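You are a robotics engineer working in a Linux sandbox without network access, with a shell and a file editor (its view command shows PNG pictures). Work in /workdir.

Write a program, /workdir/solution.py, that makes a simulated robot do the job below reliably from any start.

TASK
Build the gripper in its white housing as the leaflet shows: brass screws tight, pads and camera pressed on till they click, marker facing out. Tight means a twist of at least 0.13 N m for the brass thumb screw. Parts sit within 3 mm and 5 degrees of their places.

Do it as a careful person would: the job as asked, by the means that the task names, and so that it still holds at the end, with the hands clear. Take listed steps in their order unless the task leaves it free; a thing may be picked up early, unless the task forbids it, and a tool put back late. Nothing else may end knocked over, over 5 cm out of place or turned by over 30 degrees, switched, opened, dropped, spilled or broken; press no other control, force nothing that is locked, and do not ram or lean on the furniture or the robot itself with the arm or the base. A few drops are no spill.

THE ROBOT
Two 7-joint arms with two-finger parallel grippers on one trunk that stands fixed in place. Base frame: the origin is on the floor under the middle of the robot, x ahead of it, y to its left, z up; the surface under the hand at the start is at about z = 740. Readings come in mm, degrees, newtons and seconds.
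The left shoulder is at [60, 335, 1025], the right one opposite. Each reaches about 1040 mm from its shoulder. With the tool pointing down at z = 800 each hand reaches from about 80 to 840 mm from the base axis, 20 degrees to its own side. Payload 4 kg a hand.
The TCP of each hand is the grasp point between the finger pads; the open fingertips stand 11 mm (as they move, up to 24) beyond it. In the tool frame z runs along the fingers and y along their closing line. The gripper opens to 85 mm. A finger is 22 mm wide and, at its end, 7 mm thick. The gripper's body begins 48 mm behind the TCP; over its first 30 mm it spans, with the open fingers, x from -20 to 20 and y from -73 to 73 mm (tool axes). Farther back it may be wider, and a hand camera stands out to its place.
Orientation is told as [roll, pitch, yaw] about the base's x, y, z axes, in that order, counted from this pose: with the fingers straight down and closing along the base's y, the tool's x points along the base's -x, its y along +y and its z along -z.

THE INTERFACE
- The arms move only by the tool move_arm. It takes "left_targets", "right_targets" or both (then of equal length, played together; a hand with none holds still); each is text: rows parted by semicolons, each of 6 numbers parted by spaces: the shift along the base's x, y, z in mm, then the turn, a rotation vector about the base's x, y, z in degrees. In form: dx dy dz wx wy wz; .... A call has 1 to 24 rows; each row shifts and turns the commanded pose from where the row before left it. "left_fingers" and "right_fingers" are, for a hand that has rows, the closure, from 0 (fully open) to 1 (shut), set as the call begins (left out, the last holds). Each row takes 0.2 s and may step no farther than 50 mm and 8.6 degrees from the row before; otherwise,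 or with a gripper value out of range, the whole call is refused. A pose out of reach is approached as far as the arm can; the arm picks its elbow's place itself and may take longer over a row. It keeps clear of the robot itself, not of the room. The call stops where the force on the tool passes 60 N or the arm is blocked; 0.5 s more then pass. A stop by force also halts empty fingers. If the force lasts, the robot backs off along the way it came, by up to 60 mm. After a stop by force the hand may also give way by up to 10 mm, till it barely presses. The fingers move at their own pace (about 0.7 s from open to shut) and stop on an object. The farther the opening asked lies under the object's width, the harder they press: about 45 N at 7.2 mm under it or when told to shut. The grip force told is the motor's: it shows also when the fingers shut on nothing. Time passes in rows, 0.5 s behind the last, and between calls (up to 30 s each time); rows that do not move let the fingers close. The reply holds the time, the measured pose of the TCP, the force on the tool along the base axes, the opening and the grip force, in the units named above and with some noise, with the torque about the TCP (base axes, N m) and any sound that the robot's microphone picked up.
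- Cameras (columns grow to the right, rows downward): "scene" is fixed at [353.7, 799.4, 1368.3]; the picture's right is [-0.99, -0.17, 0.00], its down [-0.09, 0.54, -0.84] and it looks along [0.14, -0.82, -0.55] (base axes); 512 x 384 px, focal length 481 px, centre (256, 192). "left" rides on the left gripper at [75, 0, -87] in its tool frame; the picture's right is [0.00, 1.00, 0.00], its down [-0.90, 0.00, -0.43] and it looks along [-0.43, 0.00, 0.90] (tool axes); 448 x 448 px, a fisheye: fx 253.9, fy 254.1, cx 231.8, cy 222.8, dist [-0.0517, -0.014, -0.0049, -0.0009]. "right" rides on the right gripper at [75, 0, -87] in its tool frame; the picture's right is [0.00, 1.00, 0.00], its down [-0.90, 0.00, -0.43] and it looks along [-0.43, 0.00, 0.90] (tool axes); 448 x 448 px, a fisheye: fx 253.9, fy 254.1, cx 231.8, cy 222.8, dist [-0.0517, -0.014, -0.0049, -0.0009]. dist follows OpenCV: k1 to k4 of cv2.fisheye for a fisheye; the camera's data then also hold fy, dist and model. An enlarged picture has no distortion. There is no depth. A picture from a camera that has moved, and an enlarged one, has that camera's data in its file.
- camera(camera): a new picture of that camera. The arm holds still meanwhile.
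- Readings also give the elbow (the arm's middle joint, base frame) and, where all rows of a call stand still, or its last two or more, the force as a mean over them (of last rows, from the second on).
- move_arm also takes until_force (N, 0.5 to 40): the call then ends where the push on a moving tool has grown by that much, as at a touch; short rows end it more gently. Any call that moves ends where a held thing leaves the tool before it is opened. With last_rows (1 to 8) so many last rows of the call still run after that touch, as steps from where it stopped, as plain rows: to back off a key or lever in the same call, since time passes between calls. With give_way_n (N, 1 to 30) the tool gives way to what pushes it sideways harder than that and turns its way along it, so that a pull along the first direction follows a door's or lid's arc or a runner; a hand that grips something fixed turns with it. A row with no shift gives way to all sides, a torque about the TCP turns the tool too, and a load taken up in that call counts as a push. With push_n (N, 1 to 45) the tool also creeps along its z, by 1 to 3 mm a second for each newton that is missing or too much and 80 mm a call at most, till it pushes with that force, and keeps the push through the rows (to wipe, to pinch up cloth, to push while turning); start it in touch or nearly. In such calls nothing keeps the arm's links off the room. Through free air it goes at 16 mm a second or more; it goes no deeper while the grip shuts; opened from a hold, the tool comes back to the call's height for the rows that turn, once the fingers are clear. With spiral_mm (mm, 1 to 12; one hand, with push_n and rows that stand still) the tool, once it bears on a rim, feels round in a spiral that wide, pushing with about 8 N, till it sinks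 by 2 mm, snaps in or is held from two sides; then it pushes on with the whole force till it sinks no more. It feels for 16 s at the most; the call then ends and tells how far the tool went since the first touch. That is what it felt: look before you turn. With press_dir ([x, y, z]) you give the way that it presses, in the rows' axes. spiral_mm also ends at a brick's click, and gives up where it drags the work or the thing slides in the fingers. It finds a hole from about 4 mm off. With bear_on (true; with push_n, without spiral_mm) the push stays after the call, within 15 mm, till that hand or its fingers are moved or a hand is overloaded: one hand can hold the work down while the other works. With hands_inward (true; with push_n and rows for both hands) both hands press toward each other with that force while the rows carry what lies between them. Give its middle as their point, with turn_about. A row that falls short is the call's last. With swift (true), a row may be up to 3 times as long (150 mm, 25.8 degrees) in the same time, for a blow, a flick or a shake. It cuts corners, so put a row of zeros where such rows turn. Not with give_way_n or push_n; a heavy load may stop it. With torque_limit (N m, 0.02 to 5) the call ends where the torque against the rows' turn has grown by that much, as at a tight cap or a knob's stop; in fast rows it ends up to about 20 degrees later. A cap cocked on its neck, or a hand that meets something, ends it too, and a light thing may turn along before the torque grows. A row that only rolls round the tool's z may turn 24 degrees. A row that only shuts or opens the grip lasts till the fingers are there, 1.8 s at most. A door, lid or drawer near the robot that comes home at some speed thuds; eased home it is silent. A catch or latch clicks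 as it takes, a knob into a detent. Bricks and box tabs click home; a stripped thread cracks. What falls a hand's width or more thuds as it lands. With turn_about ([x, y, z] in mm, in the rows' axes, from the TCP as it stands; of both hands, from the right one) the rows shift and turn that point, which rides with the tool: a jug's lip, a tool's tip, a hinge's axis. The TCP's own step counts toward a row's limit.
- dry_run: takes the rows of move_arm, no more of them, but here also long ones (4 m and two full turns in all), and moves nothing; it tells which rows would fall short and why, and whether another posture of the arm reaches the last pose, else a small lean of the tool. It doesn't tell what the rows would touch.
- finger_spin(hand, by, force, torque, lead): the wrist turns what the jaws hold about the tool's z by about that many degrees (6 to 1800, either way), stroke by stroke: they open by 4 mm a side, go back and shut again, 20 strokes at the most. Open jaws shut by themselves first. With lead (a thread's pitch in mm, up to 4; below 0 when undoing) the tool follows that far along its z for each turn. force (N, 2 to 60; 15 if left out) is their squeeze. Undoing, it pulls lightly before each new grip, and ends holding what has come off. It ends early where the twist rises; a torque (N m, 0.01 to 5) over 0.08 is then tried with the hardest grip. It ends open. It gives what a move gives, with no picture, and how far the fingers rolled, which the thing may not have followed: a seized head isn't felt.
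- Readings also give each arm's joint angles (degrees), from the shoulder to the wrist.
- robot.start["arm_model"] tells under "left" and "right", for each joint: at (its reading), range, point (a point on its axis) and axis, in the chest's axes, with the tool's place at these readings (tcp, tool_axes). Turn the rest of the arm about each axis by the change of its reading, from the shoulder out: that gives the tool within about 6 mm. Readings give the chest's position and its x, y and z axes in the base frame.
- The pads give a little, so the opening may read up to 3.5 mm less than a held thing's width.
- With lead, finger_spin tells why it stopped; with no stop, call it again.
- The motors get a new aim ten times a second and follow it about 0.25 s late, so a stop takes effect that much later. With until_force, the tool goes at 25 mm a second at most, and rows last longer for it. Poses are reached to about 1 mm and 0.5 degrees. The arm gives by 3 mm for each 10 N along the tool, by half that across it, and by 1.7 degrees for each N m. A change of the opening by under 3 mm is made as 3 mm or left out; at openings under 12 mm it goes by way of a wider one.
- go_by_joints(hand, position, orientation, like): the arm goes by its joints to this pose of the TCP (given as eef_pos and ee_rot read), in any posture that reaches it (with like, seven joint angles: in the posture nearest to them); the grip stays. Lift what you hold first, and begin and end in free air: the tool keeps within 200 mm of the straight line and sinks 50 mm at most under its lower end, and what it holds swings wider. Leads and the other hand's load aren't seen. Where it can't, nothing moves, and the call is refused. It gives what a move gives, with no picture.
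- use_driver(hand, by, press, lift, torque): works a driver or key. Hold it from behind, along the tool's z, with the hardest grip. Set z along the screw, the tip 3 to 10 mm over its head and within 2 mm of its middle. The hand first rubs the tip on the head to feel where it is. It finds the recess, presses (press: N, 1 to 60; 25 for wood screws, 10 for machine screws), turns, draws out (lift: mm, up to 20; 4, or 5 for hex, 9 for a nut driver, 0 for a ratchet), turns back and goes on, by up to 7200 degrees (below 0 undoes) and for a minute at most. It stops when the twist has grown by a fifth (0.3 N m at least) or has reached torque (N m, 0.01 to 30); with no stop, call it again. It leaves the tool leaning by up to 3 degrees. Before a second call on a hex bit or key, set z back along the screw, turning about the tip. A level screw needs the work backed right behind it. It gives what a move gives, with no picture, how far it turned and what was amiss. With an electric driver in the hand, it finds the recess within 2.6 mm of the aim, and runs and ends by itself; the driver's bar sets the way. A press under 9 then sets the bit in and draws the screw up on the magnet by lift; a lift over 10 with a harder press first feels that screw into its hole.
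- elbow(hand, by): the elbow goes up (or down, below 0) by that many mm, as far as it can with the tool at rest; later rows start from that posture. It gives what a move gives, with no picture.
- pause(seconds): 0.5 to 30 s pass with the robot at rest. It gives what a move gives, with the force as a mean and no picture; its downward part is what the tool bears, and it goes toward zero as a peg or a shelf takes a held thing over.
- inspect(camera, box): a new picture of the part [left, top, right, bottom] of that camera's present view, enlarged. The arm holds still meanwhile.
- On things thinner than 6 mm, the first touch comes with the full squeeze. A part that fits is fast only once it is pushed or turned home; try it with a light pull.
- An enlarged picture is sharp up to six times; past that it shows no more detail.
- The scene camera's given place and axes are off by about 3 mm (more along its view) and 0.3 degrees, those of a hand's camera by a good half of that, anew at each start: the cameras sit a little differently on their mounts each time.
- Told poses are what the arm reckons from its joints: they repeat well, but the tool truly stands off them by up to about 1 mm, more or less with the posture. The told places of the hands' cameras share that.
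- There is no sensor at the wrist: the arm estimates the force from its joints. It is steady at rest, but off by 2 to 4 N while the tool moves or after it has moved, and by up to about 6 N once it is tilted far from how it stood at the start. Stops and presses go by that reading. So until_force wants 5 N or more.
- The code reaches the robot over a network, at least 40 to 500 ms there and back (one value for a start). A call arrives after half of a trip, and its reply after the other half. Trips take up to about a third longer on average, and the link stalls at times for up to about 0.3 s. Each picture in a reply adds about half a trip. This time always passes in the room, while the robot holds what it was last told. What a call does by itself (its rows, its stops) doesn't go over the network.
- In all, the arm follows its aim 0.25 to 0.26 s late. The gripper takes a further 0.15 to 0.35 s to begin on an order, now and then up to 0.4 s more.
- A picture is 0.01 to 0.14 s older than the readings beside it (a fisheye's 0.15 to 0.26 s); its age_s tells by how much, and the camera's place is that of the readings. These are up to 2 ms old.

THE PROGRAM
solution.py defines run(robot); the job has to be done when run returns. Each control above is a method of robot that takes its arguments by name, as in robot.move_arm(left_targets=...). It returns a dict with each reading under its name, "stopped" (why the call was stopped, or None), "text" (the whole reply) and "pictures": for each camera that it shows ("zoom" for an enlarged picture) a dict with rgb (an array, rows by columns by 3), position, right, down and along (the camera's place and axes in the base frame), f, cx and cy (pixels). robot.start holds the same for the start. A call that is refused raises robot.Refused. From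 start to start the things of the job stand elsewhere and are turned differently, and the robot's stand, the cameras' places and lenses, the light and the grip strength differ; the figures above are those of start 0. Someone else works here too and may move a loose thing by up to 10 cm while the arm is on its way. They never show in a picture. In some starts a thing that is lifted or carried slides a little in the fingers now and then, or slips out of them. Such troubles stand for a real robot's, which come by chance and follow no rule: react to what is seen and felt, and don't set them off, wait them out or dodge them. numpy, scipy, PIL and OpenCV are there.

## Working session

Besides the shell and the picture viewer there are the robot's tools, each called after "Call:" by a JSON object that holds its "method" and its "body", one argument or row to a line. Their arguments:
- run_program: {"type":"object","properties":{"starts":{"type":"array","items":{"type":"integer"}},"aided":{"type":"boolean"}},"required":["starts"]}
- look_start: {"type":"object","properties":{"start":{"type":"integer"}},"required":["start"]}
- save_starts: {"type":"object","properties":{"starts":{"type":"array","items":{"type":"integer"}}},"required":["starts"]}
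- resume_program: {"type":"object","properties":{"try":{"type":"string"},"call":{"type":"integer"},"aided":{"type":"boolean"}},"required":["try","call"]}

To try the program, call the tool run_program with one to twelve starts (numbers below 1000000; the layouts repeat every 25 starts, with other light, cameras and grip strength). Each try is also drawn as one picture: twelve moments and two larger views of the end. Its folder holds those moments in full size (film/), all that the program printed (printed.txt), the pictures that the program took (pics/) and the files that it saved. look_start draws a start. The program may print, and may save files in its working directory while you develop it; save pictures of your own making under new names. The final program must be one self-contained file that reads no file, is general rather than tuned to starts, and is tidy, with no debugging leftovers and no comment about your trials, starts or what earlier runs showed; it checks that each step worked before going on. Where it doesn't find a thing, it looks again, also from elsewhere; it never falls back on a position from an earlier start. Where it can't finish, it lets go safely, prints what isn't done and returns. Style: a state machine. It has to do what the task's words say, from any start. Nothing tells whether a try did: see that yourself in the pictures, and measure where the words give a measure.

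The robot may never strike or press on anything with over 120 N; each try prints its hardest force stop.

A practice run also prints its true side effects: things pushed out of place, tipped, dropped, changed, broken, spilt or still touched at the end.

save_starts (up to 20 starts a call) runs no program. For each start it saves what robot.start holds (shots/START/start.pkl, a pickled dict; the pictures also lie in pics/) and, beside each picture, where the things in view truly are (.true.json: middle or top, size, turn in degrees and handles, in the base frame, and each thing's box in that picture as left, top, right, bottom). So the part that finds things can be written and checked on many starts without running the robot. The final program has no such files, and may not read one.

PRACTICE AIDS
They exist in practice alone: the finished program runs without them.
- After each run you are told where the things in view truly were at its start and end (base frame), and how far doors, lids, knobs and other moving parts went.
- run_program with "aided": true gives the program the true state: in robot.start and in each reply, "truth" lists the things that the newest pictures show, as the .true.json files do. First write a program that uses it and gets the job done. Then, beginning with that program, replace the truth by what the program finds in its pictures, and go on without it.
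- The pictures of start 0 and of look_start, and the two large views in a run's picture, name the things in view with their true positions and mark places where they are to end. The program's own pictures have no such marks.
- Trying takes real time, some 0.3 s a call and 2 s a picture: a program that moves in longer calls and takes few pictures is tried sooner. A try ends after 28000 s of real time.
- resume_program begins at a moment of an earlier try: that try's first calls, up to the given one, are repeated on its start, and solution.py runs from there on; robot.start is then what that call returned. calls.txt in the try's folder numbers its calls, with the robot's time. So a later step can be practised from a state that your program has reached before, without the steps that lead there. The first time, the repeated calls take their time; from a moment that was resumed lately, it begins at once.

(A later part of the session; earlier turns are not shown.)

View /workdir/my/m.png

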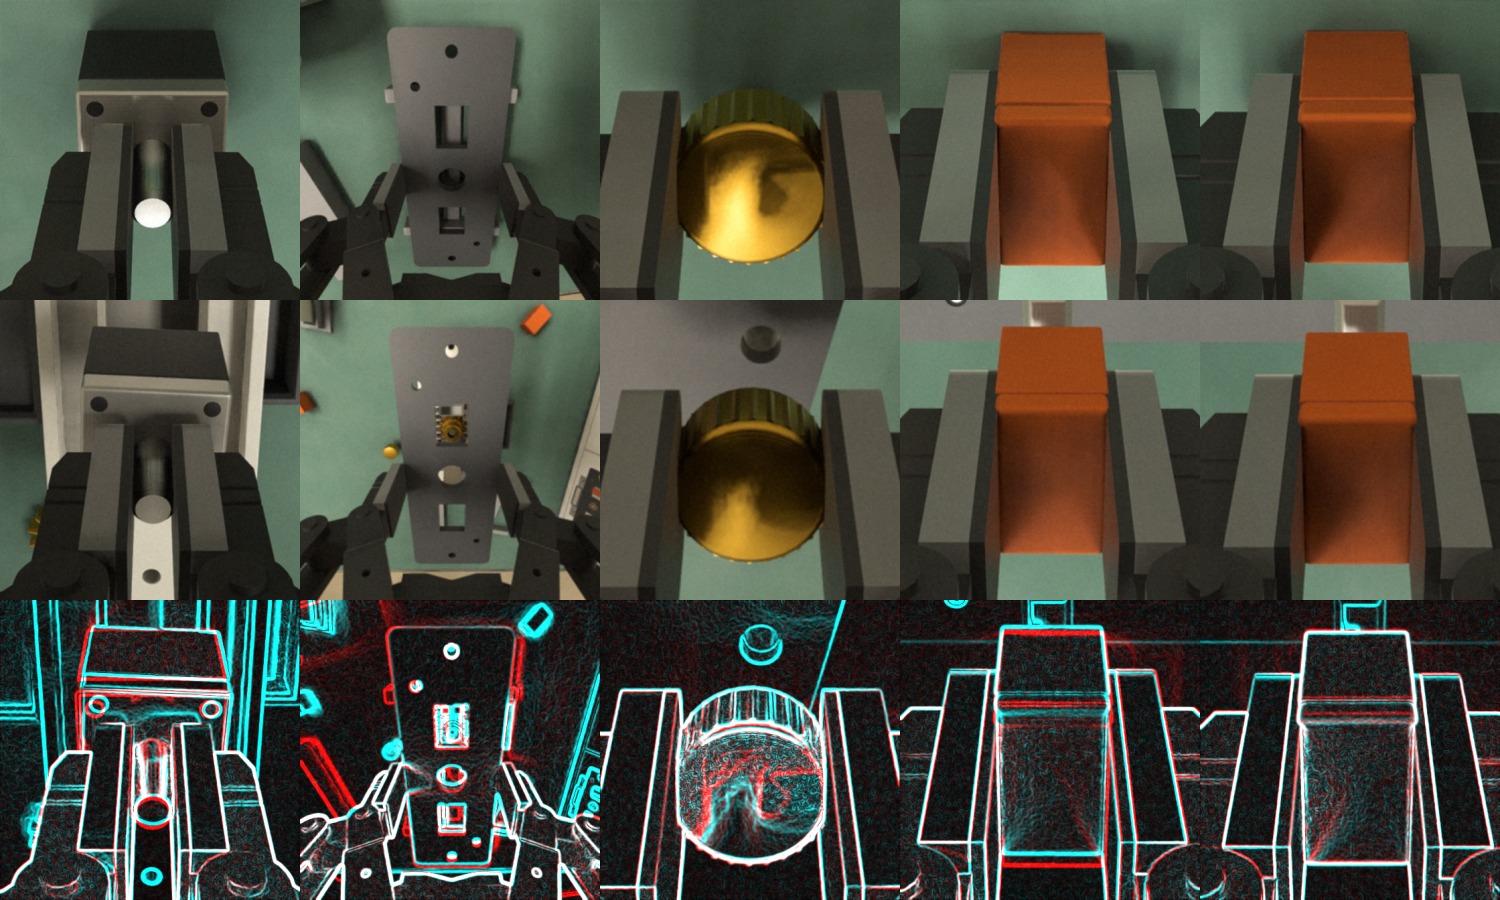

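```bash
cd /workdir && wc -l src/*.py && cat mk.sh && cat src/a_geom.py src/b_shapes.py
```

```text
   76 src/a_geom.py
  350 src/b_shapes.py
  231 src/c_vision.py
  232 src/d_hand.py
  257 src/e_world.py
   52 src/f_calib.py
   93 src/g_search.py
  454 src/h_job.py
   17 src/t_survey.py
   18 src/t_truth.py
 1780 total
#!/bin/bash
# dev build: mk.sh [extra.py]
cd /workdir; cat src/[a-h]_*.py src/t_truth.py dev.py $1 > solution.py; python3 -m py_compile solution.py
import functools
import itertools
import re
from dataclasses import dataclass

import cv2
import numpy as np
from scipy.optimize import least_squares
from scipy.spatial.transform import Rotation

# ----------------------------------------------------------------------------------------------
# Poses are 4 x 4 matrices; lengths are in mm, angles in degrees.
# ----------------------------------------------------------------------------------------------

UP = np.array([0.0, 0.0, 1.0])


def pose(position=(0, 0, 0), rotation=None):
    T = np.eye(4)
    T[:3, 3] = position
    if rotation is not None:
        T[:3, :3] = rotation
    return T


def turn(x=0.0, y=0.0, z=0.0):
    """Rotation about the fixed x, y and z axes, in that order."""
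    return Rotation.from_euler("xyz", [x, y, z], degrees=True).as_matrix()


def flat(x, y, z, yaw=0.0):
    return pose((x, y, z), turn(z=yaw))


def inv(T):
    return pose(-T[:3, :3].T @ T[:3, 3], T[:3, :3].T)


def apply(T, points):
    return np.asarray(points, float) @ T[:3, :3].T + T[:3, 3]


def nudged(T, step):
    """T shifted by step[:3] and turned about its own origin by the rotation vector step[3:]."""
    return pose(T[:3, 3] + step[:3], Rotation.from_rotvec(step[3:], degrees=True).as_matrix() @ T[:3, :3])


def step_between(A, B):
    """The step that nudges A onto B."""
    return np.r_[B[:3, 3] - A[:3, 3], Rotation.from_matrix(B[:3, :3] @ A[:3, :3].T).as_rotvec(degrees=True)]


def raised(T, dz):
    return pose(T[:3, 3] + dz * UP, T[:3, :3])


def yaw_of(T):
    return np.degrees(np.arctan2(T[1, 0], T[0, 0]))


def tilt_of(T):
    return np.degrees(np.arccos(np.clip(T[2, 2], -1, 1)))


def wrap(angle, period=360.0):
    return (angle + period / 2) % period - period / 2


def unit(v):
    return v / np.maximum(np.linalg.norm(v, axis=-1, keepdims=True), 1e-9)


def norm(v):
    return float(np.linalg.norm(v))


# ----------------------------------------------------------------------------------------------
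# Shapes: what a thing looks like (edges, coloured spots) and the room that it takes (solids).
# ----------------------------------------------------------------------------------------------

MAT, LIGHT, DARK, ORANGE, BRASS = range(5)
SIDES = (-1, 1)


def box_solid(xs, ys, zs):
    """A convex solid is 14 rows (n, d), with n.p <= d inside."""
    low, high = np.sort([xs, ys, zs], axis=1).T
    planes = np.r_[np.c_[np.eye(3), high], np.c_[-np.eye(3), -low]]
    return planes[np.arange(14) % 6]


def box_skin(xs, ys, zs, step):
    """Points all over the faces of a box."""
    axes = [np.linspace(a, b, int(np.ceil(abs(b - a) / step)) + 1) for a, b in (xs, ys, zs)]
    grid = np.stack(np.meshgrid(*axes, indexing="ij"), axis=-1)
    skin = np.ones(grid.shape[:3], bool)
    skin[1:-1, 1:-1, 1:-1] = False
    return grid[skin]


def placed(solids, T):
    normals = solids[..., :3] @ T[:3, :3].T
    return np.concatenate([normals, (solids[..., 3] + normals @ T[:3, 3])[..., None]], axis=-1)


def joined(solids):
    return np.concatenate([np.zeros((0, 14, 4)), *solids])


def hidden(points, eye, solids, shrink=0.15):
    """Which of the points one of the solids hides from the eye."""
    if len(points) and len(solids) > 6:
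        middle = points.mean(axis=0)
        radii = np.linspace(np.linalg.norm(points - middle, axis=1).max(), 0, 24) + norm(eye - middle) / 40
        distances = (solids[..., :3] @ np.linspace(middle, eye, 24).T - solids[..., 3:]).max(axis=1)
        solids = solids[(distances < radii).any(axis=1)]
    if not len(points) or not len(solids):
        return np.zeros(len(points), bool)
    planes = solids.reshape(-1, 4)
    outside = points @ planes[:, :3].T - planes[:, 3] + shrink
    rate = (eye - points) @ planes[:, :3].T
    rate[np.abs(rate) < 1e-9] = 1e-9
    crossing = -outside / rate
    enter = np.where(rate < 0, crossing, 0).reshape(len(points), -1, 14).max(axis=2)
    leave = np.where(rate > 0, crossing, 1).reshape(len(points), -1, 14).min(axis=2)
    return (np.maximum(enter, 0) < leave).any(axis=1)


def gap(points, solids):
    """The least distance from the points to the solids; near corners it comes out too small."""
    middle = points.mean(axis=0)
    radius = np.linalg.norm(points - middle, axis=1).max()
    least = 50.0
    for solid in solids[(solids[..., :3] @ middle - solids[..., 3]).max(axis=1) < radius + least]:
        least = min(least, (solid[:, :3] @ points.T - solid[:, 3:]).max(axis=0).min())
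    return least


class Shape:
    def __init__(self, step):
        self.step = step
        self.points, self.directions = np.zeros((0, 3)), np.zeros((0, 3))
        self.spots, self.colours = np.zeros((0, 3)), np.zeros(0, int)
        self.solids, self.skin = joined([]), np.zeros((0, 3))
        self.rods = []

    def line(self, a, b):
        a, b = np.array(a, float), np.array(b, float)
        count = max(3, int(norm(b - a) / self.step))
        self.points = np.r_[self.points, np.linspace(a, b, count + 2)[1:-1]]
        self.directions = np.r_[self.directions, np.tile(unit(b - a), (count, 1))]

    def rectangle(self, xs, ys, z, corner=0.0):
        (x0, x1), (y0, y1) = sorted(xs), sorted(ys)
        for y in ys:
            self.line((x0 + corner, y, z), (x1 - corner, y, z))
        for x in xs:
            self.line((x, y0 + corner, z), (x, y1 - corner, z))

    def uprights(self, xs, ys, zs):
        for x, y in itertools.product(xs, ys):
            self.line((x, y, zs[0]), (x, y, zs[1]))

    def circle(self, x, y, z, radius):
        angles = np.linspace(0, 2 * np.pi, max(10, int(2 * np.pi * radius / self.step)), endpoint=False)
        outward = np.c_[np.cos(angles), np.sin(angles), 0 * angles]
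        self.points = np.r_[self.points, (x, y, z) + radius * outward]
        self.directions = np.r_[self.directions, np.cross(UP, outward)]

    def paint(self, colour, xs, ys, zs):
        spots = np.array(list(itertools.product(xs, ys, zs)), float)
        self.spots = np.r_[self.spots, spots]
        self.colours = np.r_[self.colours, np.full(len(spots), colour)]

    def paint_ring(self, colour, radius, z):
        for angle in np.radians(np.arange(0, 360, 45)):
            self.paint(colour, [radius * np.cos(angle)], [radius * np.sin(angle)], [z])

    def box(self, xs, ys, zs):
        self.solids = np.r_[self.solids, [box_solid(xs, ys, zs)]]
        self.skin = np.r_[self.skin, box_skin(xs, ys, zs, 5.0)]

    def rod(self, radius, zs, outline=True):
        """A cylinder round the z axis."""
        angles = np.radians(np.arange(0, 360, 30))
        outward = np.c_[np.cos(angles), np.sin(angles), 0 * angles]
        planes = np.r_[np.c_[outward, np.full(12, 0.966 * radius)], [[0, 0, 1, zs[1]], [0, 0, -1, -zs[0]]]]
        self.solids = np.r_[self.solids, [planes]]
        self.skin = np.r_[self.skin, radius * outward + zs[0] * UP, radius * outward + zs[1] * UP]
        if outline:
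            self.rods.append((radius, zs))

    def edges(self, eye):
        """Edge points and their directions, with the outlines that the rods show to this eye."""
        points, directions = [self.points], [self.directions]
        across = unit(np.cross(UP, eye))
        for (radius, zs), side in itertools.product(self.rods, SIDES):
            heights = np.arange(zs[0] + 1, zs[1] - 0.9, self.step)
            points.append(side * radius * across + heights[:, None] * UP)
            directions.append(np.tile(UP, (len(heights), 1)))
        return np.concatenate(points), np.concatenate(directions)


def span(half):
    return -half, half


TABLE = -78.5
FLOOR = -10.5
POST_Y = 36.0
POST_TOP = FLOOR + 66
SCREW_Y = 72.0
TRAY_X = 44.0
SLOT_X = -36.0


def housing_shape():
    """The origin is the middle of its top face; the marker's slot is on -x, the camera's tray on +x."""
    s = Shape(3.0)
    s.rectangle(span(29), span(82), 0, corner=5)
    s.rectangle(span(25), span(46), 0)
    s.rectangle(span(14.55), span(14.55), FLOOR)
    s.line((-43, -26.5, -24), (-43, 26.5, -24))
    s.box(span(29), span(82), (-50, -43))
    s.box(span(45), span(46), (TABLE, -68))
    s.box((-43, -29), span(26.5), (-42, -24))
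    s.box((29, 58.5), span(24.4), (-20, -8))
    for k in SIDES:
        s.circle(0, k * SCREW_Y, 0, 2.4)
        s.line((-43, k * 26.5, -24), (-30, k * 26.5, -24))
        s.line((31, k * 24.4, -8), (58, k * 24.4, -8))
        s.box(span(29), (k * 14.55, k * 82), (-50, FLOOR))
        s.box((k * 14.55, k * 29), span(82), (-50, FLOOR))
        s.box(span(29), (k * 46, k * 82), (-50, 0))
        s.box((k * 25, k * 29), span(82), (-50, 0))
        s.box(span(10), (k * 16.5, k * 21.5), (FLOOR - 1, -1))
    s.paint(LIGHT, (-22, 0, 22), (-77, -62, -52, 52, 62, 77), [0])
    s.paint(DARK, (38, 50), (-15, 0, 15), [-8])
    s.paint(DARK, [-40], (-15, 0, 15), [-24])
    return s


def motor_shape():
    s = Shape(2.0)
    s.rectangle(span(13.7), span(13.7), 31.8, corner=1)
    s.rectangle(span(14), span(14), 26.8, corner=1)
    s.rectangle(span(14), span(14), 2, corner=1)
    s.uprights(span(14), span(14), (4, 26))
    s.circle(0, 0, 49, 3.5)
    for x, y in itertools.product(span(10.5), span(10.5)):
        s.circle(x, y, 32, 1.6)
    s.box(span(14), span(14), (0, 26.8))
    s.box(span(13.7), span(13.7), (0, 31.8))
    s.rod(4, (31, 48.5), outline=False)
    s.paint(LIGHT, (-11, -6, 6, 11), (-5.5, 5.5), [32])
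    s.paint(LIGHT, (-5.5, 5.5), (-11, 11), [32])
    s.paint(DARK, span(14), (-7, 7), [15])
    s.paint(DARK, (-7, 7), span(14), [15])
    return s


def pinion_shape():
    s = Shape(1.5)
    s.circle(0, 0, 21, 7.55)
    s.circle(0, 0, 21, 4.24)
    for angle, k in itertools.product(range(0, 360, 30), SIDES):
        s.line(turn(z=angle) @ (10, k * 0.55, 10), turn(z=angle) @ (13.5, k * 0.27, 10))
    s.rod(8, (0, 20.5), outline=False)
    s.rod(14, (0, 9.9), outline=False)
    s.paint_ring(BRASS, 6, 21)
    s.paint_ring(BRASS, 9.5, 10)
    s.paint(DARK, span(1), span(1), [21])
    return s


def jaw_shape():
    """The origin is under the post; the rack runs from there along -y, on the -x side."""
    s = Shape(2.0)
    s.line((-24.6, -58, 10), (-24.6, 4, 10))
    s.line((-24.6, -58, 10), (-14.7, -58, 10))
    s.line((-24.6, 4, 10), (-8, 4, 10))
    s.line((-14.7, -4, 10), (-8, -4, 10))
    s.uprights(span(8), span(3.95), (12, 62))
    s.rectangle(span(6.8), span(2.8), 66)
    for tooth in -51.8 + 2 * np.pi * np.arange(8):
        s.line((-14.7, tooth + 1, 10), (-14.7, tooth + 4, 10))
        for k in SIDES:
            s.line((-14.7, tooth + k * 0.65, 10), (-10.3, tooth + k * 0.35, 10))
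    s.box((-24.6, -14.7), (-58, 4), (0, 10))
    s.box((-15, 8), span(4), (0, 10))
    s.box(span(8), span(3.95), (0, 64.5))
    s.paint(LIGHT, (-22, -17.5), np.linspace(-54, 0, 7), [10])
    s.paint(LIGHT, (-3, 3), [0], [66])
    return s


def cover_shape():
    s = Shape(3.0)
    s.rectangle(span(29), span(82), 5, corner=5)
    s.circle(0, 0, 5, 8.5)
    for k in SIDES:
        s.circle(0, k * SCREW_Y, 5, 2.75)
        s.circle(-k * 18, k * 56, 5, 2.1)
        s.rectangle(span(8.75), (k * 21.6, k * 46.4), 5)
        s.box((k * 8.75, k * 29), span(82), (0, 5))
        s.box(span(29), (k * 46.4, k * 82), (0, 5))
    s.paint(DARK, (-23, -14, 14, 23), (-75, -45, -15, 15, 45, 75), [5])
    return s


def screw_shape():
    s = Shape(1.2)
    s.circle(0, 0, 25.6, 8.55)
    s.circle(0, 0, 16, 8.9)
    s.circle(0, 0, 0.3, 2.3)
    s.rod(8.9, (16, 25.3))
    s.rod(5, (10, 16), outline=False)
    s.rod(2.4, (0, 10))
    s.paint_ring(BRASS, 6.5, 26)
    s.paint(BRASS, span(1.5), span(1.5), [26])
    return s


def pad_shape():
    s = Shape(1.5)
    s.rectangle(span(11.25), span(7.25), 22, corner=1)
    s.rectangle(span(11.25), span(7.25), 0.3, corner=1)
    s.uprights(span(11.25), span(7.25), (1, 19))
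    s.box(span(11.25), span(7.25), (0, 22))
    s.paint(ORANGE, (-8, 0, 8), (-4, 0, 4), [22])
    s.paint(ORANGE, span(11.25), span(3), (5, 15))
    s.paint(ORANGE, span(6), span(7.25), (5, 15))
    return s


def camera_shape():
    s = Shape(2.0)
    s.rectangle(span(11), span(21), 25, corner=1)
    s.rectangle(span(11), span(21), 0.5, corner=1)
    s.uprights(span(11), span(21), (3, 23))
    for k in SIDES:
        s.circle(0, k * 11, 26, 3.92)
        s.circle(0, k * 11, 25.8, 5.8)
        s.paint(LIGHT, span(3.45), k * 11 + np.array(span(3.45)), [26])
    s.box(span(11), span(21), (0, 25))
    s.paint(DARK, span(8), (-18, -6, 6, 18), [25])
    s.paint(DARK, [0], [0], [25])
    s.paint(DARK, span(11), span(12), [12])
    return s


MARKER_MIDDLE, MARKER_HALF = 37.15, 17.56


def marker_shape():
    """The printed face looks along -x."""
    s = Shape(2.0)
    s.rectangle(span(4), span(23), 60)
    s.rectangle(span(4), span(23), 0)
    s.uprights(span(4), span(23), (1, 59))
    for k in SIDES:
        edge = MARKER_MIDDLE + k * MARKER_HALF
        s.line((-4.15, -MARKER_HALF, edge), (-4.15, MARKER_HALF, edge))
        s.line((-4.15, k * MARKER_HALF, MARKER_MIDDLE - MARKER_HALF), (-4.15, k * MARKER_HALF, MARKER_MIDDLE + MARKER_HALF))
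    s.box(span(4), span(23), (0, 60))
    s.paint(LIGHT, span(1.5), np.linspace(-20, 20, 6), [60])
    s.paint(DARK, [-4.15], span(15), MARKER_MIDDLE + np.array([-15, 0, 15]))
    s.paint(LIGHT, [4], span(15), MARKER_MIDDLE + np.array([-15, 0, 15]))
    return s


def marker_holder_shape():
    """The origin is that of the marker plate that stands in it."""
    s = Shape(3.0)
    s.box(span(16), span(30), (-4, 0))
    s.box(span(7.5), span(26.5), (-4, 10))
    return s


LEAFLET_HALF, LEAFLET_LEAN = 210.0, 30.0


def leaflet_shape():
    """The origin is the middle of its lower edge; z runs up the sheet, and the print looks along -x."""
    s = Shape(8.0)
    s.box((0, 150), span(LEAFLET_HALF), (0, 310))
    return s


def tip_reach(opening):
    """How far the fingertips stand beyond the TCP."""
    return float(np.interp(opening, (0, 17, 34, 47, 60, 73, 85), (23.8, 24.0, 22.8, 21.2, 18.7, 15.0, 10.6)))


def finger_boxes(opening):
    """The fingers' ends in the tool frame."""
    tip, inner = tip_reach(opening), opening / 2
    return [box for k in SIDES for box in ((span(11), (k * inner, k * (inner + 7.3)), (tip - 38, tip)),
                                           (span(7.5), (k * (inner + 7), k * (inner + 13.5)), (tip - 42, tip - 4)))]


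def finger_solids(opening):
    """What of the hand may stand in its own camera's way."""
    tip, inner = tip_reach(opening), opening / 2
    links = [box for k in SIDES for box in ((span(19.5), (k * (inner + 1), k * (inner + 14)), (-50, tip - 39)),
                                            (span(14), (k * (inner + 7), k * (inner + 32)), (-50, tip - 43)))]
    return np.array([box_solid(*box) for box in finger_boxes(opening) + links + [(span(20), span(74), (-92, -48))]])


@functools.lru_cache(maxsize=None)
def gripper_skin(opening):
    """Points all over the hand: fingers, their links, the body, the camera and the wrist."""
    tip, inner = tip_reach(opening), opening / 2
    swing = np.radians(39 - 46 * opening / 85)
    knuckle, elbow = (inner + 7.5, tip - 44.5), (inner + 25.5, tip - 51)
    crank = (30.6 + 31.7 * np.cos(swing), -84 + 31.7 * np.sin(swing))
    ring = 6.5 * np.array([(np.cos(a), np.sin(a)) for a in np.radians(np.arange(0, 360, 45))])
    points = [box_skin(*box, 7.0) for box in finger_boxes(opening)]
    for a, b, half in (((13.2, -78), knuckle, 19.5), (knuckle, elbow, 14), (elbow, crank, 14), (crank, (30.6, -84), 14)):
        outline = (np.linspace(a, b, 2 + int(norm(np.subtract(a, b)) / 9))[:, None] + ring).reshape(-1, 2)
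        points += [np.c_[np.full(len(outline), x), outline * (k, 1)] for x in (-half, 0, half) for k in SIDES]
    body = [(span(20), span(40), (-80, -62)), (span(42), span(42), (-300, -78)), ((-56, -25), span(18), (-120, -82)),
            ((55, 98), span(16), (-120, -78)), ((40, 98), span(46), (-168, -128))]
    return np.concatenate(points + [box_skin(*box, 14.0) for box in body])
```

```bash
cd /workdir && cat src/c_vision.py src/d_hand.py
```

```text
# ----------------------------------------------------------------------------------------------
# Vision: a shape is first searched for by its edges and colours, then fitted to the edges.
# ----------------------------------------------------------------------------------------------

EDGE_BINS = 8
NOTHING = joined([])


def ramp(value, low, high):
    return np.clip((value - low) / (high - low), 0, 1)


def tints(image):
    """Redness, blueness and brightness, all logarithmic."""
    logs = np.log(image + 6.0)
    return logs[..., 0] - logs[..., 1], logs[..., 2] - logs[..., 1], logs.mean(axis=-1)


class View:
    """An enlarged picture from a hand's camera."""

    def __init__(self, picture, tool, mount, opening, mat_tint):
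        self.rgb = np.asarray(picture["rgb"])
        self.f, self.centre = picture["f"], np.array([picture["cx"], picture["cy"]])
        self.size = np.array(self.rgb.shape[1::-1])
        self.smooth = cv2.GaussianBlur(self.rgb.astype(np.float32), (0, 0), 1.0)
        self.tool, self.camera = tool, tool @ mount
        self.fingers = placed(finger_solids(opening), tool)
        self.mat_tint = mat_tint or self.measure_mat()
        self.feature_maps = {}

    @property
    def eye(self):
        return self.camera[:3, 3]

    def measure_mat(self):
        """The redness and blueness of the green mat, which is the least red of the large areas in sight."""
        red, blue, _ = tints(self.smooth[::4, ::4])
        green = np.abs(red - np.percentile(red, 12)) < 0.04
        return np.median(red[green]), np.median(blue[green])

    def project(self, points):
        local = apply(inv(self.camera), points)
        return self.centre + self.f * local[..., :2] / np.maximum(local[..., 2:], 1.0)

    def at_height(self, pixels, z):
        rays = np.c_[(np.atleast_2d(pixels) - self.centre) / self.f, np.ones(len(np.atleast_2d(pixels)))]
        rays = rays @ self.camera[:3, :3].T
        return self.eye + rays * ((z - self.eye[2]) / rays[:, 2])[:, None]

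    def mm_per_pixel(self, point):
        return apply(inv(self.camera), point)[2] / self.f

    def shows(self, points, solids=NOTHING, border=4):
        pixels = self.project(points)
        inside = ((pixels > border) & (pixels < self.size - 1 - border)).all(axis=1)
        return inside & ~hidden(points, self.eye, solids) & ~hidden(points, self.eye, self.fingers, shrink=-0.5)

    def edges(self, shape, T, others):
        """The shape's edge points in sight, and the edges' normals in the picture."""
        points, directions = shape.edges(apply(inv(T), self.eye))
        world = apply(T, points)
        along = self.project(world + 0.1 * directions @ T[:3, :3].T) - self.project(world)
        broadside = np.linalg.norm(along, axis=1) * self.mm_per_pixel(T[:3, 3]) > 0.02
        seen = broadside & self.shows(world, joined([placed(shape.solids, T), others]))
        return points[seen], unit(along[seen]) @ np.array([[0, 1], [-1, 0]])

    def colours(self):
        """How far each pixel has each colour, judged against the mat."""
        red, blue, bright = tints(cv2.GaussianBlur(self.smooth, (0, 0), 0.7))
        red, blue = red - self.mat_tint[0], blue - self.mat_tint[1]
        glare = ramp(self.smooth[..., 1], 215, 240) * ramp(self.smooth[..., 2], 150, 200)
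        mat = ramp(np.hypot(red, 0.6 * blue), 0.17, 0.09) * (1 - glare)
        bright = bright - (np.percentile(bright[mat > 0.5], 60) if (mat > 0.5).mean() > 0.03 else np.log(100.0))
        grey = ramp(blue, -0.45, -0.25)
        light = np.maximum(glare, grey * ramp(red, 0.12, 0.2) * ramp(bright, -0.2, 0.1))
        dark = np.maximum(ramp(bright, -0.6, -1.0), grey * ramp(red, 0.14, 0.24) * ramp(bright, 0.25, -0.05))
        warm = ramp(blue, -0.25, -0.5)
        orange = warm * ramp(red, 0.58, 0.72)
        brass = warm * ramp(red, 0.76, 0.62)
        return np.array([mat, light, dark, orange, brass], np.float32)

    def features(self, shrink):
        """At a coarser scale: the colours, then the edge strength in each direction."""
        if shrink not in self.feature_maps:
            size = tuple(np.round(self.size / shrink).astype(int))
            image = cv2.resize(np.sqrt(self.rgb.astype(np.float32)), size, interpolation=cv2.INTER_AREA)
            image = cv2.GaussianBlur(image, (0, 0), 0.7)
            across, down = (cv2.Sobel(image, cv2.CV_32F, *order) / 8 for order in ((1, 0), (0, 1)))
            angles = np.arange(EDGE_BINS) * np.pi / EDGE_BINS
            slopes = np.array([np.linalg.norm(across * np.cos(a) + down * np.sin(a), axis=2) for a in angles])
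            strength = np.maximum(slopes - np.roll(slopes, EDGE_BINS // 2, axis=0), 0)
            maps = [cv2.resize(colour, size, interpolation=cv2.INTER_AREA) for colour in self.colours]
            maps += [cv2.GaussianBlur(s / (s + 0.2), (0, 0), 0.8) * 1.4 for s in strength]
            self.feature_maps[shrink] = np.array(maps, np.float32)
        return self.feature_maps[shrink]


def grid(*ranges):
    """All shifts within (half width, step) along x, y and z."""
    axes = [np.arange(-round(half / step), round(half / step) + 1) * step for half, step in ranges]
    return np.array(list(itertools.product(*axes)), np.float32)


def table_grid(half, step=1.0):
    return grid((half, step), (half, step), (0, 1))


def scan(view, shape, starts, shifts, others=NOTHING, grain=0.7):
    """The best of the poses 'starts', each under every shift, and its score (about 0 to 1)."""
    shrink = max(1.0, round(2 * grain / view.mm_per_pixel(starts[0][:3, 3])) / 2)
    maps = view.features(shrink)
    rows, columns = maps.shape[1:]
    scale = np.array([columns, rows]) / view.size
    moves = (shifts @ view.camera[:3, :3]).astype(np.float32)
    best = 0.0, starts[0]
    for T in starts:
        points, normals = view.edges(shape, T, others)
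        spots = view.shows(apply(T, shape.spots), joined([placed(shape.solids, T), others]))
        if len(points) < 12:
            continue
        chosen = np.linspace(0, len(points) - 1, min(len(points), 70)).astype(int)
        bins = np.round(np.arctan2(normals[chosen, 1], normals[chosen, 0]) / np.pi * EDGE_BINS).astype(int)
        channel = np.r_[len(view.colours) + bins % EDGE_BINS, shape.colours[spots]]
        weight = np.r_[np.full(len(chosen), 0.6 / max(len(chosen), 30)), np.full(spots.sum(), 0.4 / max(spots.sum(), 4))]
        local = apply(inv(view.camera) @ T, np.r_[points[chosen], shape.spots[spots]]).astype(np.float32)
        depth = np.float32(view.f) / (local[:, 2] + moves[:, 2:])
        u, v = (np.clip(((local[:, i] + moves[:, i:i + 1]) * depth + np.float32(view.centre[i] + 0.5))
                        * np.float32(scale[i]), 0, limit - 1).astype(np.int32) for i, limit in enumerate((columns, rows)))
        scores = maps.ravel()[(channel * rows + v) * columns + u] @ weight.astype(np.float32)
        k = scores.argmax()
        if scores[k] > best[0]:
            best = float(scores[k]), pose(T[:3, 3] + shifts[k], T[:3, :3])
    return best


def nearest_edges(view, pixels, normals, reach):
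    """Along each normal, the offset of the best edge within reach, and whether there is one."""
    steps = np.arange(-reach - 1, reach + 1.01, 0.5)
    tangents = normals[:, ::-1] * (1, -1)
    samples = (pixels[:, None, None] + steps[:, None, None] * normals[:, None, None]
               + np.array([-1.5, 0, 1.5])[:, None] * tangents[:, None, None]).reshape(len(pixels), -1, 2)
    profile = cv2.remap(view.smooth, samples.astype(np.float32), None, cv2.INTER_LINEAR, borderMode=cv2.BORDER_REPLICATE)
    profile = profile.reshape(len(pixels), len(steps), 3, 3).mean(axis=2)
    slope = np.linalg.norm(profile[:, 2:] - profile[:, :-2], axis=2)
    before, here, after = slope[:, :-2], slope[:, 1:-1], slope[:, 2:]
    merit = here * ((here >= before) & (here > after)) * np.exp(-0.5 * (steps[2:-2] / reach) ** 2)
    rows, k = np.arange(len(pixels)), merit.argmax(axis=1)
    a, b, c = before[rows, k], here[rows, k], after[rows, k]
    return steps[2:-2][k] + 0.25 * (a - c) / np.minimum(a - 2 * b + c, -1e-6), merit[rows, k] > 2.5


@dataclass
class Fit:
    pose: np.ndarray
    support: float      # the share of the edge points in sight that lie on an edge of the picture
    count: int          # how many are in sight
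    colour: float       # how well the spots in sight have their colours


def fit(view, shape, start, prior, sigma, others=NOTHING, axes=np.eye(3), reach=1.5):
    """Lay the shape's edges on the picture's; sigma says how far, along axes, the pose may be from prior."""
    T = start
    stiffness = np.kron(np.eye(2), axes.T) / np.array(sigma, float)[:, None]
    scale = view.mm_per_pixel(start[:3, 3])
    finest = max(2.0, 0.25 / scale)
    for pixels_reach in np.geomspace(max(reach / scale, finest), finest, 5):
        points, normals = view.edges(shape, T, others)
        if len(points) < 8:
            return Fit(start, 0.0, len(points), 0.0)
        pixels = view.project(apply(T, points))
        offsets, found = nearest_edges(view, pixels, normals, pixels_reach)
        targets = pixels + offsets[:, None] * normals
        noise = max(0.25, 0.04 / scale) * np.sqrt(max(len(points), 20) / 20)
        for _ in range(4):
            world = apply(T, points)
            local = apply(inv(view.camera), world)
            miss = ((targets - view.project(world)) * normals).sum(axis=1)
            pull = np.c_[normals, -(normals * local[:, :2]).sum(axis=1) / local[:, 2]] * view.f / local[:, 2:]
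            pull = pull @ view.camera[:3, :3].T
            jacobian = np.c_[pull, np.radians(np.cross(world - T[:3, 3], pull))]
            weight = found / np.sqrt(1 + (3.5 * miss / pixels_reach) ** 2) / noise
            system = np.r_[jacobian * weight[:, None], stiffness]
            wanted = np.r_[miss * weight, stiffness @ step_between(T, prior)]
            T = nudged(T, np.linalg.lstsq(system, wanted, rcond=None)[0])
    support = np.mean(found & (np.abs(miss) < 0.4 * finest))
    return Fit(T, float(support), len(points), colour_match(view, shape, T, others))


def colour_match(view, shape, T, others=NOTHING):
    world = apply(T, shape.spots)
    seen = view.shows(world, joined([placed(shape.solids, T), others]))
    u, v = np.round(view.project(world[seen])).astype(int).T
    return float(view.colours[shape.colours[seen], v, u].mean()) if seen.any() else 0.5


def blobs(view, colour, z, spacing, limit=40):
    """Places at height z where a patch of this colour stands out from what is round it."""
    scale = view.mm_per_pixel(view.at_height(view.size / 2, z)[0])
    shrink = max(1.0, 1.5 / scale)
    small = cv2.resize(view.colours[colour], None, fx=1 / shrink, fy=1 / shrink, interpolation=cv2.INTER_AREA)
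    unit_px = 1 / (scale * shrink)
    response = (cv2.GaussianBlur(small, (0, 0), 0.22 * spacing * unit_px)
                - cv2.GaussianBlur(small, (0, 0), 2.2 * spacing * unit_px))
    found = []
    while len(found) < limit and response.max() > 0.2:
        v, u = np.unravel_index(response.argmax(), response.shape)
        found.append(view.at_height((np.array([u, v]) + 0.5) * shrink, z)[0])
        cv2.circle(response, (int(u), int(v)), int(spacing * unit_px), 0, -1)
    return found




class MatMap:
    """Where round the housing some view has shown bare mat."""
    HALF, STEP = 460, 2

    def __init__(self):
        self.seen = np.zeros((2 * self.HALF // self.STEP + 1,) * 2, np.float32)

    def add(self, view):
        pixels = np.round(view.project(table_grid(self.HALF, self.STEP) + TABLE * UP)).astype(int)
        inside = ((pixels >= 0) & (pixels < view.size)).all(axis=1)
        u, v = pixels[inside].T
        self.seen.flat[inside] = np.maximum(self.seen.flat[inside], view.colours[MAT][v, u])

    def bare(self, points):
        cell = np.clip(np.round((points + self.HALF) / self.STEP).astype(int), 0, len(self.seen) - 1)
        return self.seen[cell[..., 0], cell[..., 1]]
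# ----------------------------------------------------------------------------------------------
# One arm with its gripper and its camera.
# ----------------------------------------------------------------------------------------------

DOWN = np.diag([-1.0, 1.0, -1.0])
WRIST_LENGTH = 309.5
LONGEST_REACH, SHORTEST_REACH = 728.0, 270.0
ELBOW_UP = (-23, 6, 0, 97, 0, 76, 114)
FULL_OPENING = 85.0
STILL = np.zeros(6)


class Trouble(Exception):
    """A step did not go as planned."""


def tool_rotation(yaw, lean=(0.0, 0.0)):
    """Fingers down, turned by yaw, then leaned by a level rotation vector."""
    return Rotation.from_rotvec([*lean, 0], degrees=True).as_matrix() @ turn(z=yaw) @ DOWN


def tool_yaw(T):
    return np.degrees(np.arctan2(-T[..., 1, 0] - T[..., 0, 1], T[..., 1, 1] - T[..., 0, 0]))


def tool_lean(T):
    return unit(np.array([T[1, 2], -T[0, 2]])) * (180 - tilt_of(T))


def bearing(v):
    return np.degrees(np.arctan2(v[..., 1], v[..., 0]))


def shift(x=0.0, y=0.0, z=0.0):
    return np.array([x, y, z, 0, 0, 0], float)


def as_text(rows):
    return "; ".join(" ".join(f"{value:.3f}" for value in row) for row in rows)


class Hand:
    """Its poses are in the base frame at first, and in the housing's frame once that has been measured."""

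    def __init__(self, robot, side):
        self.robot, self.side = robot, side
        self.sign = 1 if side == "left" else -1
        self.shoulder = np.add((60, self.sign * 335, 0), robot.start["chest position"])
        self.home = pose((380, self.sign * 470, 1060), tool_rotation(self.sign * 90))
        self.lens = robot.start["pictures"][side]
        self.frame = np.eye(4)
        self.note(robot.start)
        self.aim = self.tool.copy()
        self.told_mount = inv(self.tool) @ self.told_camera(self.lens)
        self.mount = self.told_mount.copy()
        self.mat_tint = None
        self.rested = True
        self.snapped = False

    def adopt(self, frame):
        self.frame = frame
        self.tool, self.aim, self.home = (inv(frame) @ T for T in (self.tool, self.aim, self.home))
        self.shoulder = apply(inv(frame), self.shoulder)

    def told_camera(self, picture):
        axes = np.c_[picture["right"], picture["down"], picture["along"]]
        return inv(self.frame) @ pose(picture["position"], Rotation.from_matrix(axes).as_matrix())

    def note(self, reply):
        self.tool = inv(self.frame) @ pose(reply[self.side + "_eef_pos"], turn(*reply[self.side + "_ee_rot"]) @ DOWN)
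        self.force = np.array(reply[self.side + "_force"])
        self.torque = np.array(reply[self.side + "_wrist_torque"])
        self.opening = reply[self.side + "_opening"]
        self.squeeze = reply[self.side + "_finger_force"]

    def call(self, control, **arguments):
        reply = getattr(self.robot, control)(**arguments)
        if self.side + "_eef_pos" in reply:
            self.note(reply)
        self.snapped |= bool(re.search("heard:.*(snap|click)", reply["text"]))
        return reply

    def rest(self, seconds=0.5):
        """Lets the arm come to rest; when it is free, that also shows where it was last told to be."""
        self.call("pause", seconds=seconds)
        if not self.rested and norm(self.force) < 5:
            error = step_between(self.aim, self.tool)
            self.aim = nudged(self.aim, error * (0.8 if norm(error[:3]) > 1.5 else 0.3))
        self.rested = True

    # Reach

    def arm_span(self, T):
        """From the shoulder to the wrist; T may be a stack of poses, here and in the next two."""
        return T[..., :3, 3] - WRIST_LENGTH * T[..., :3, 2] - self.shoulder

    def winding(self, T):
        """How far round its range, 0 to 360, the wrist stands; at 180 the camera is away from the shoulder."""
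        return self.sign * (tool_yaw(T) - bearing(self.arm_span(T))) % 360

    def strain(self, T):
        """How awkward the pose is for the arm; infinite if it is out of reach."""
        length, twist = np.linalg.norm(self.arm_span(T), axis=-1), np.abs(self.winding(T) - 180)
        return np.where((length > SHORTEST_REACH) & (length < LONGEST_REACH) & (twist < 150),
                        np.maximum(length - 690, 0) / 25 + (twist / 120) ** 2, np.inf)

    def within_reach(self, T):
        """T, drawn in toward the shoulder or pushed out from it where the arm needs that."""
        span_now = self.arm_span(T)
        level = norm(span_now[:2])
        limits = np.sqrt(np.maximum(np.square([SHORTEST_REACH, LONGEST_REACH]) - span_now[2] ** 2, 0))
        return nudged(T, shift(*(span_now[:2] * (np.clip(level, *limits) / level - 1))))

    # Motion

    def play(self, rows, opening=None, **options):
        """One call of move_arm; keeps track of the commanded pose."""
        if opening is not None:
            options[self.side + "_fingers"] = float(np.clip(1 - opening / FULL_OPENING, 0, 1))
        in_base = (np.reshape(rows, (-1, 3)) @ self.frame[:3, :3].T).reshape(-1, 6)
        reply = self.call("move_arm", **{self.side + "_targets": as_text(in_base)}, **options)
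        self.rested = False
        for row in rows:
            self.aim = nudged(self.aim, row)
        if reply["stopped"] or "push_n" in options or "out of reach" in reply["text"]:
            self.aim = self.tool.copy()
        return reply

    def between(self, A, B, step):
        """Poses from A to B, no more than step mm or 8 degrees apart, with the wrist inside its range."""
        a, b = (np.r_[T[:3, 3], bearing(self.arm_span(T)) + self.sign * self.winding(T), tool_lean(T)] for T in (A, B))
        count = int(max(1, np.ceil(norm((b - a)[:3]) / step), np.ceil((abs(b[3] - a[3]) + norm((b - a)[4:])) / 8)))
        poses = [pose(p[:3], tool_rotation(p[3], p[4:])) for p in np.linspace(a, b, count + 1)[1:]]
        return [self.within_reach(T) for T in poses[:-1]] + [B]

    def follow(self, poses, opening=None, **options):
        """Moves through the poses, and makes up for it once if the hand ends beside the last."""
        for _ in range(2):
            rows = [step_between(A, B) for A, B in zip([self.aim] + poses, poses)]
            for first in range(0, len(rows), 24):
                reply = self.play(rows[first:first + 24], opening, **options)
                if reply["stopped"]:
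                    raise Trouble(f"the {self.side} hand stopped: {reply['stopped']}")
                if "out of reach" in reply["text"]:
                    raise Trouble(f"the {self.side} hand can't reach its goal")
            error = step_between(self.tool, poses[-1])
            if norm(error[:3]) < 3 and norm(error[3:]) < 2:
                return
            D('made up', error)
            self.rest()
            self.aim = self.tool.copy()
            poses = self.between(self.aim, poses[-1], 10.0)
        raise Trouble(f"the {self.side} hand is held off its goal")

    def go(self, goal, step=30.0, opening=None, **options):
        self.follow(self.between(self.aim, goal, step), opening, **options)

    def rise(self, distance):
        self.go(self.within_reach(raised(self.aim, distance)), 8.0)

    def go_home_by_joints(self):
        """Takes up the elbow-up posture that all other moves count on; only for use high over the table."""
        self.call("go_by_joints", hand=self.side, position=self.home[:3, 3].tolist(),
                  orientation=[0, 0, self.sign * 90], like=list(ELBOW_UP))
        self.aim = self.home.copy()

    def lower(self, distance, force=6.0):
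        """Straight down until a touch; the hand then bears no more than lightly."""
        count = int(np.clip(np.ceil(distance / 2), 1, 24))
        self.play([shift(z=-distance / count)] * count, until_force=force)
        if (lag := self.tool[2, 3] - self.aim[2, 3]) > 1:
            self.play([shift(z=lag - 0.5)])

    def push(self, force, **options):
        """Presses straight down, from a touch."""
        self.play([STILL] * 4, push_n=force, press_dir=[0, 0, -1], **options)

    def ease_off(self):
        """Rises until the tool follows; after a push the commanded pose lies well below the true one."""
        start = self.tool[2, 3]
        for _ in range(12):
            self.play([shift(z=2)] * (4 if self.force[2] > 12 else 2))
            if self.tool[2, 3] > start + 1.5:
                break
        self.rest()
        self.aim = self.tool.copy()

    def set_opening(self, opening):
        self.play([STILL], opening)
        for _ in range(4):
            before = self.opening
            self.rest()
            if abs(self.opening - before) < 0.3:
                break

    # Pictures

    def fisheye_pixels(self, points):
        x, y, z = apply(inv(self.tool @ self.mount), points).T
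        angle = np.arctan2(np.hypot(x, y), z)
        radius = angle * (1 + sum(k * angle ** (2 * i + 2) for i, k in enumerate(self.lens["dist"])))
        radius = radius / np.maximum(np.hypot(x, y), 1e-9)
        return np.c_[self.lens["cx"] + self.lens["f"] * x * radius, self.lens["cy"] + self.lens["fy"] * y * radius]

    def look(self, points, margin):
        """An enlarged picture that holds these points, with a margin in mm."""
        if not self.rested:
            self.rest()
        points = np.atleast_2d(points)
        pixels = self.fisheye_pixels(points)
        pad = margin * self.lens["f"] / norm(points.mean(axis=0) - (self.tool @ self.mount)[:3, 3])
        middle = (pixels.min(axis=0) + pixels.max(axis=0)) / 2
        half = max(np.ptp(pixels, axis=0).max() / 2 + pad, 30)
        size = np.array(self.lens["rgb"].shape[1::-1])
        middle = np.clip(middle, 70, size - 70)
        box = np.r_[np.maximum(middle - half, 30), np.minimum(middle + half, size - 30)]
        picture = self.call("inspect", camera=self.side, box=[int(b) for b in box])["pictures"]["zoom"]
        tool = pose(self.tool[:3, 3], self.told_camera(picture)[:3, :3] @ self.told_mount[:3, :3].T)
        view = View(picture, tool, self.mount, self.opening, self.mat_tint)
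        self.mat_tint = view.mat_tint
        return view

    def vantage(self, point, distance, winding=180.0, lean=13.0):
        """A tool pose that shows the point clear of the fingers; it leans away from the shoulder as far as it must."""
        outward = bearing(point - self.shoulder)
        for more in range(0, 45, 3):
            rotation = tool_rotation(outward + self.sign * winding, turn(z=outward)[:2, 1] * -(lean + more))
            sight = rotation @ self.mount[:3, :3] @ unit(np.array([0, -0.22, 1]))
            T = pose(point - distance * sight - rotation @ self.mount[:3, 3], rotation)
            if norm(self.arm_span(T)) < LONGEST_REACH:
                break
        return self.within_reach(T)
```

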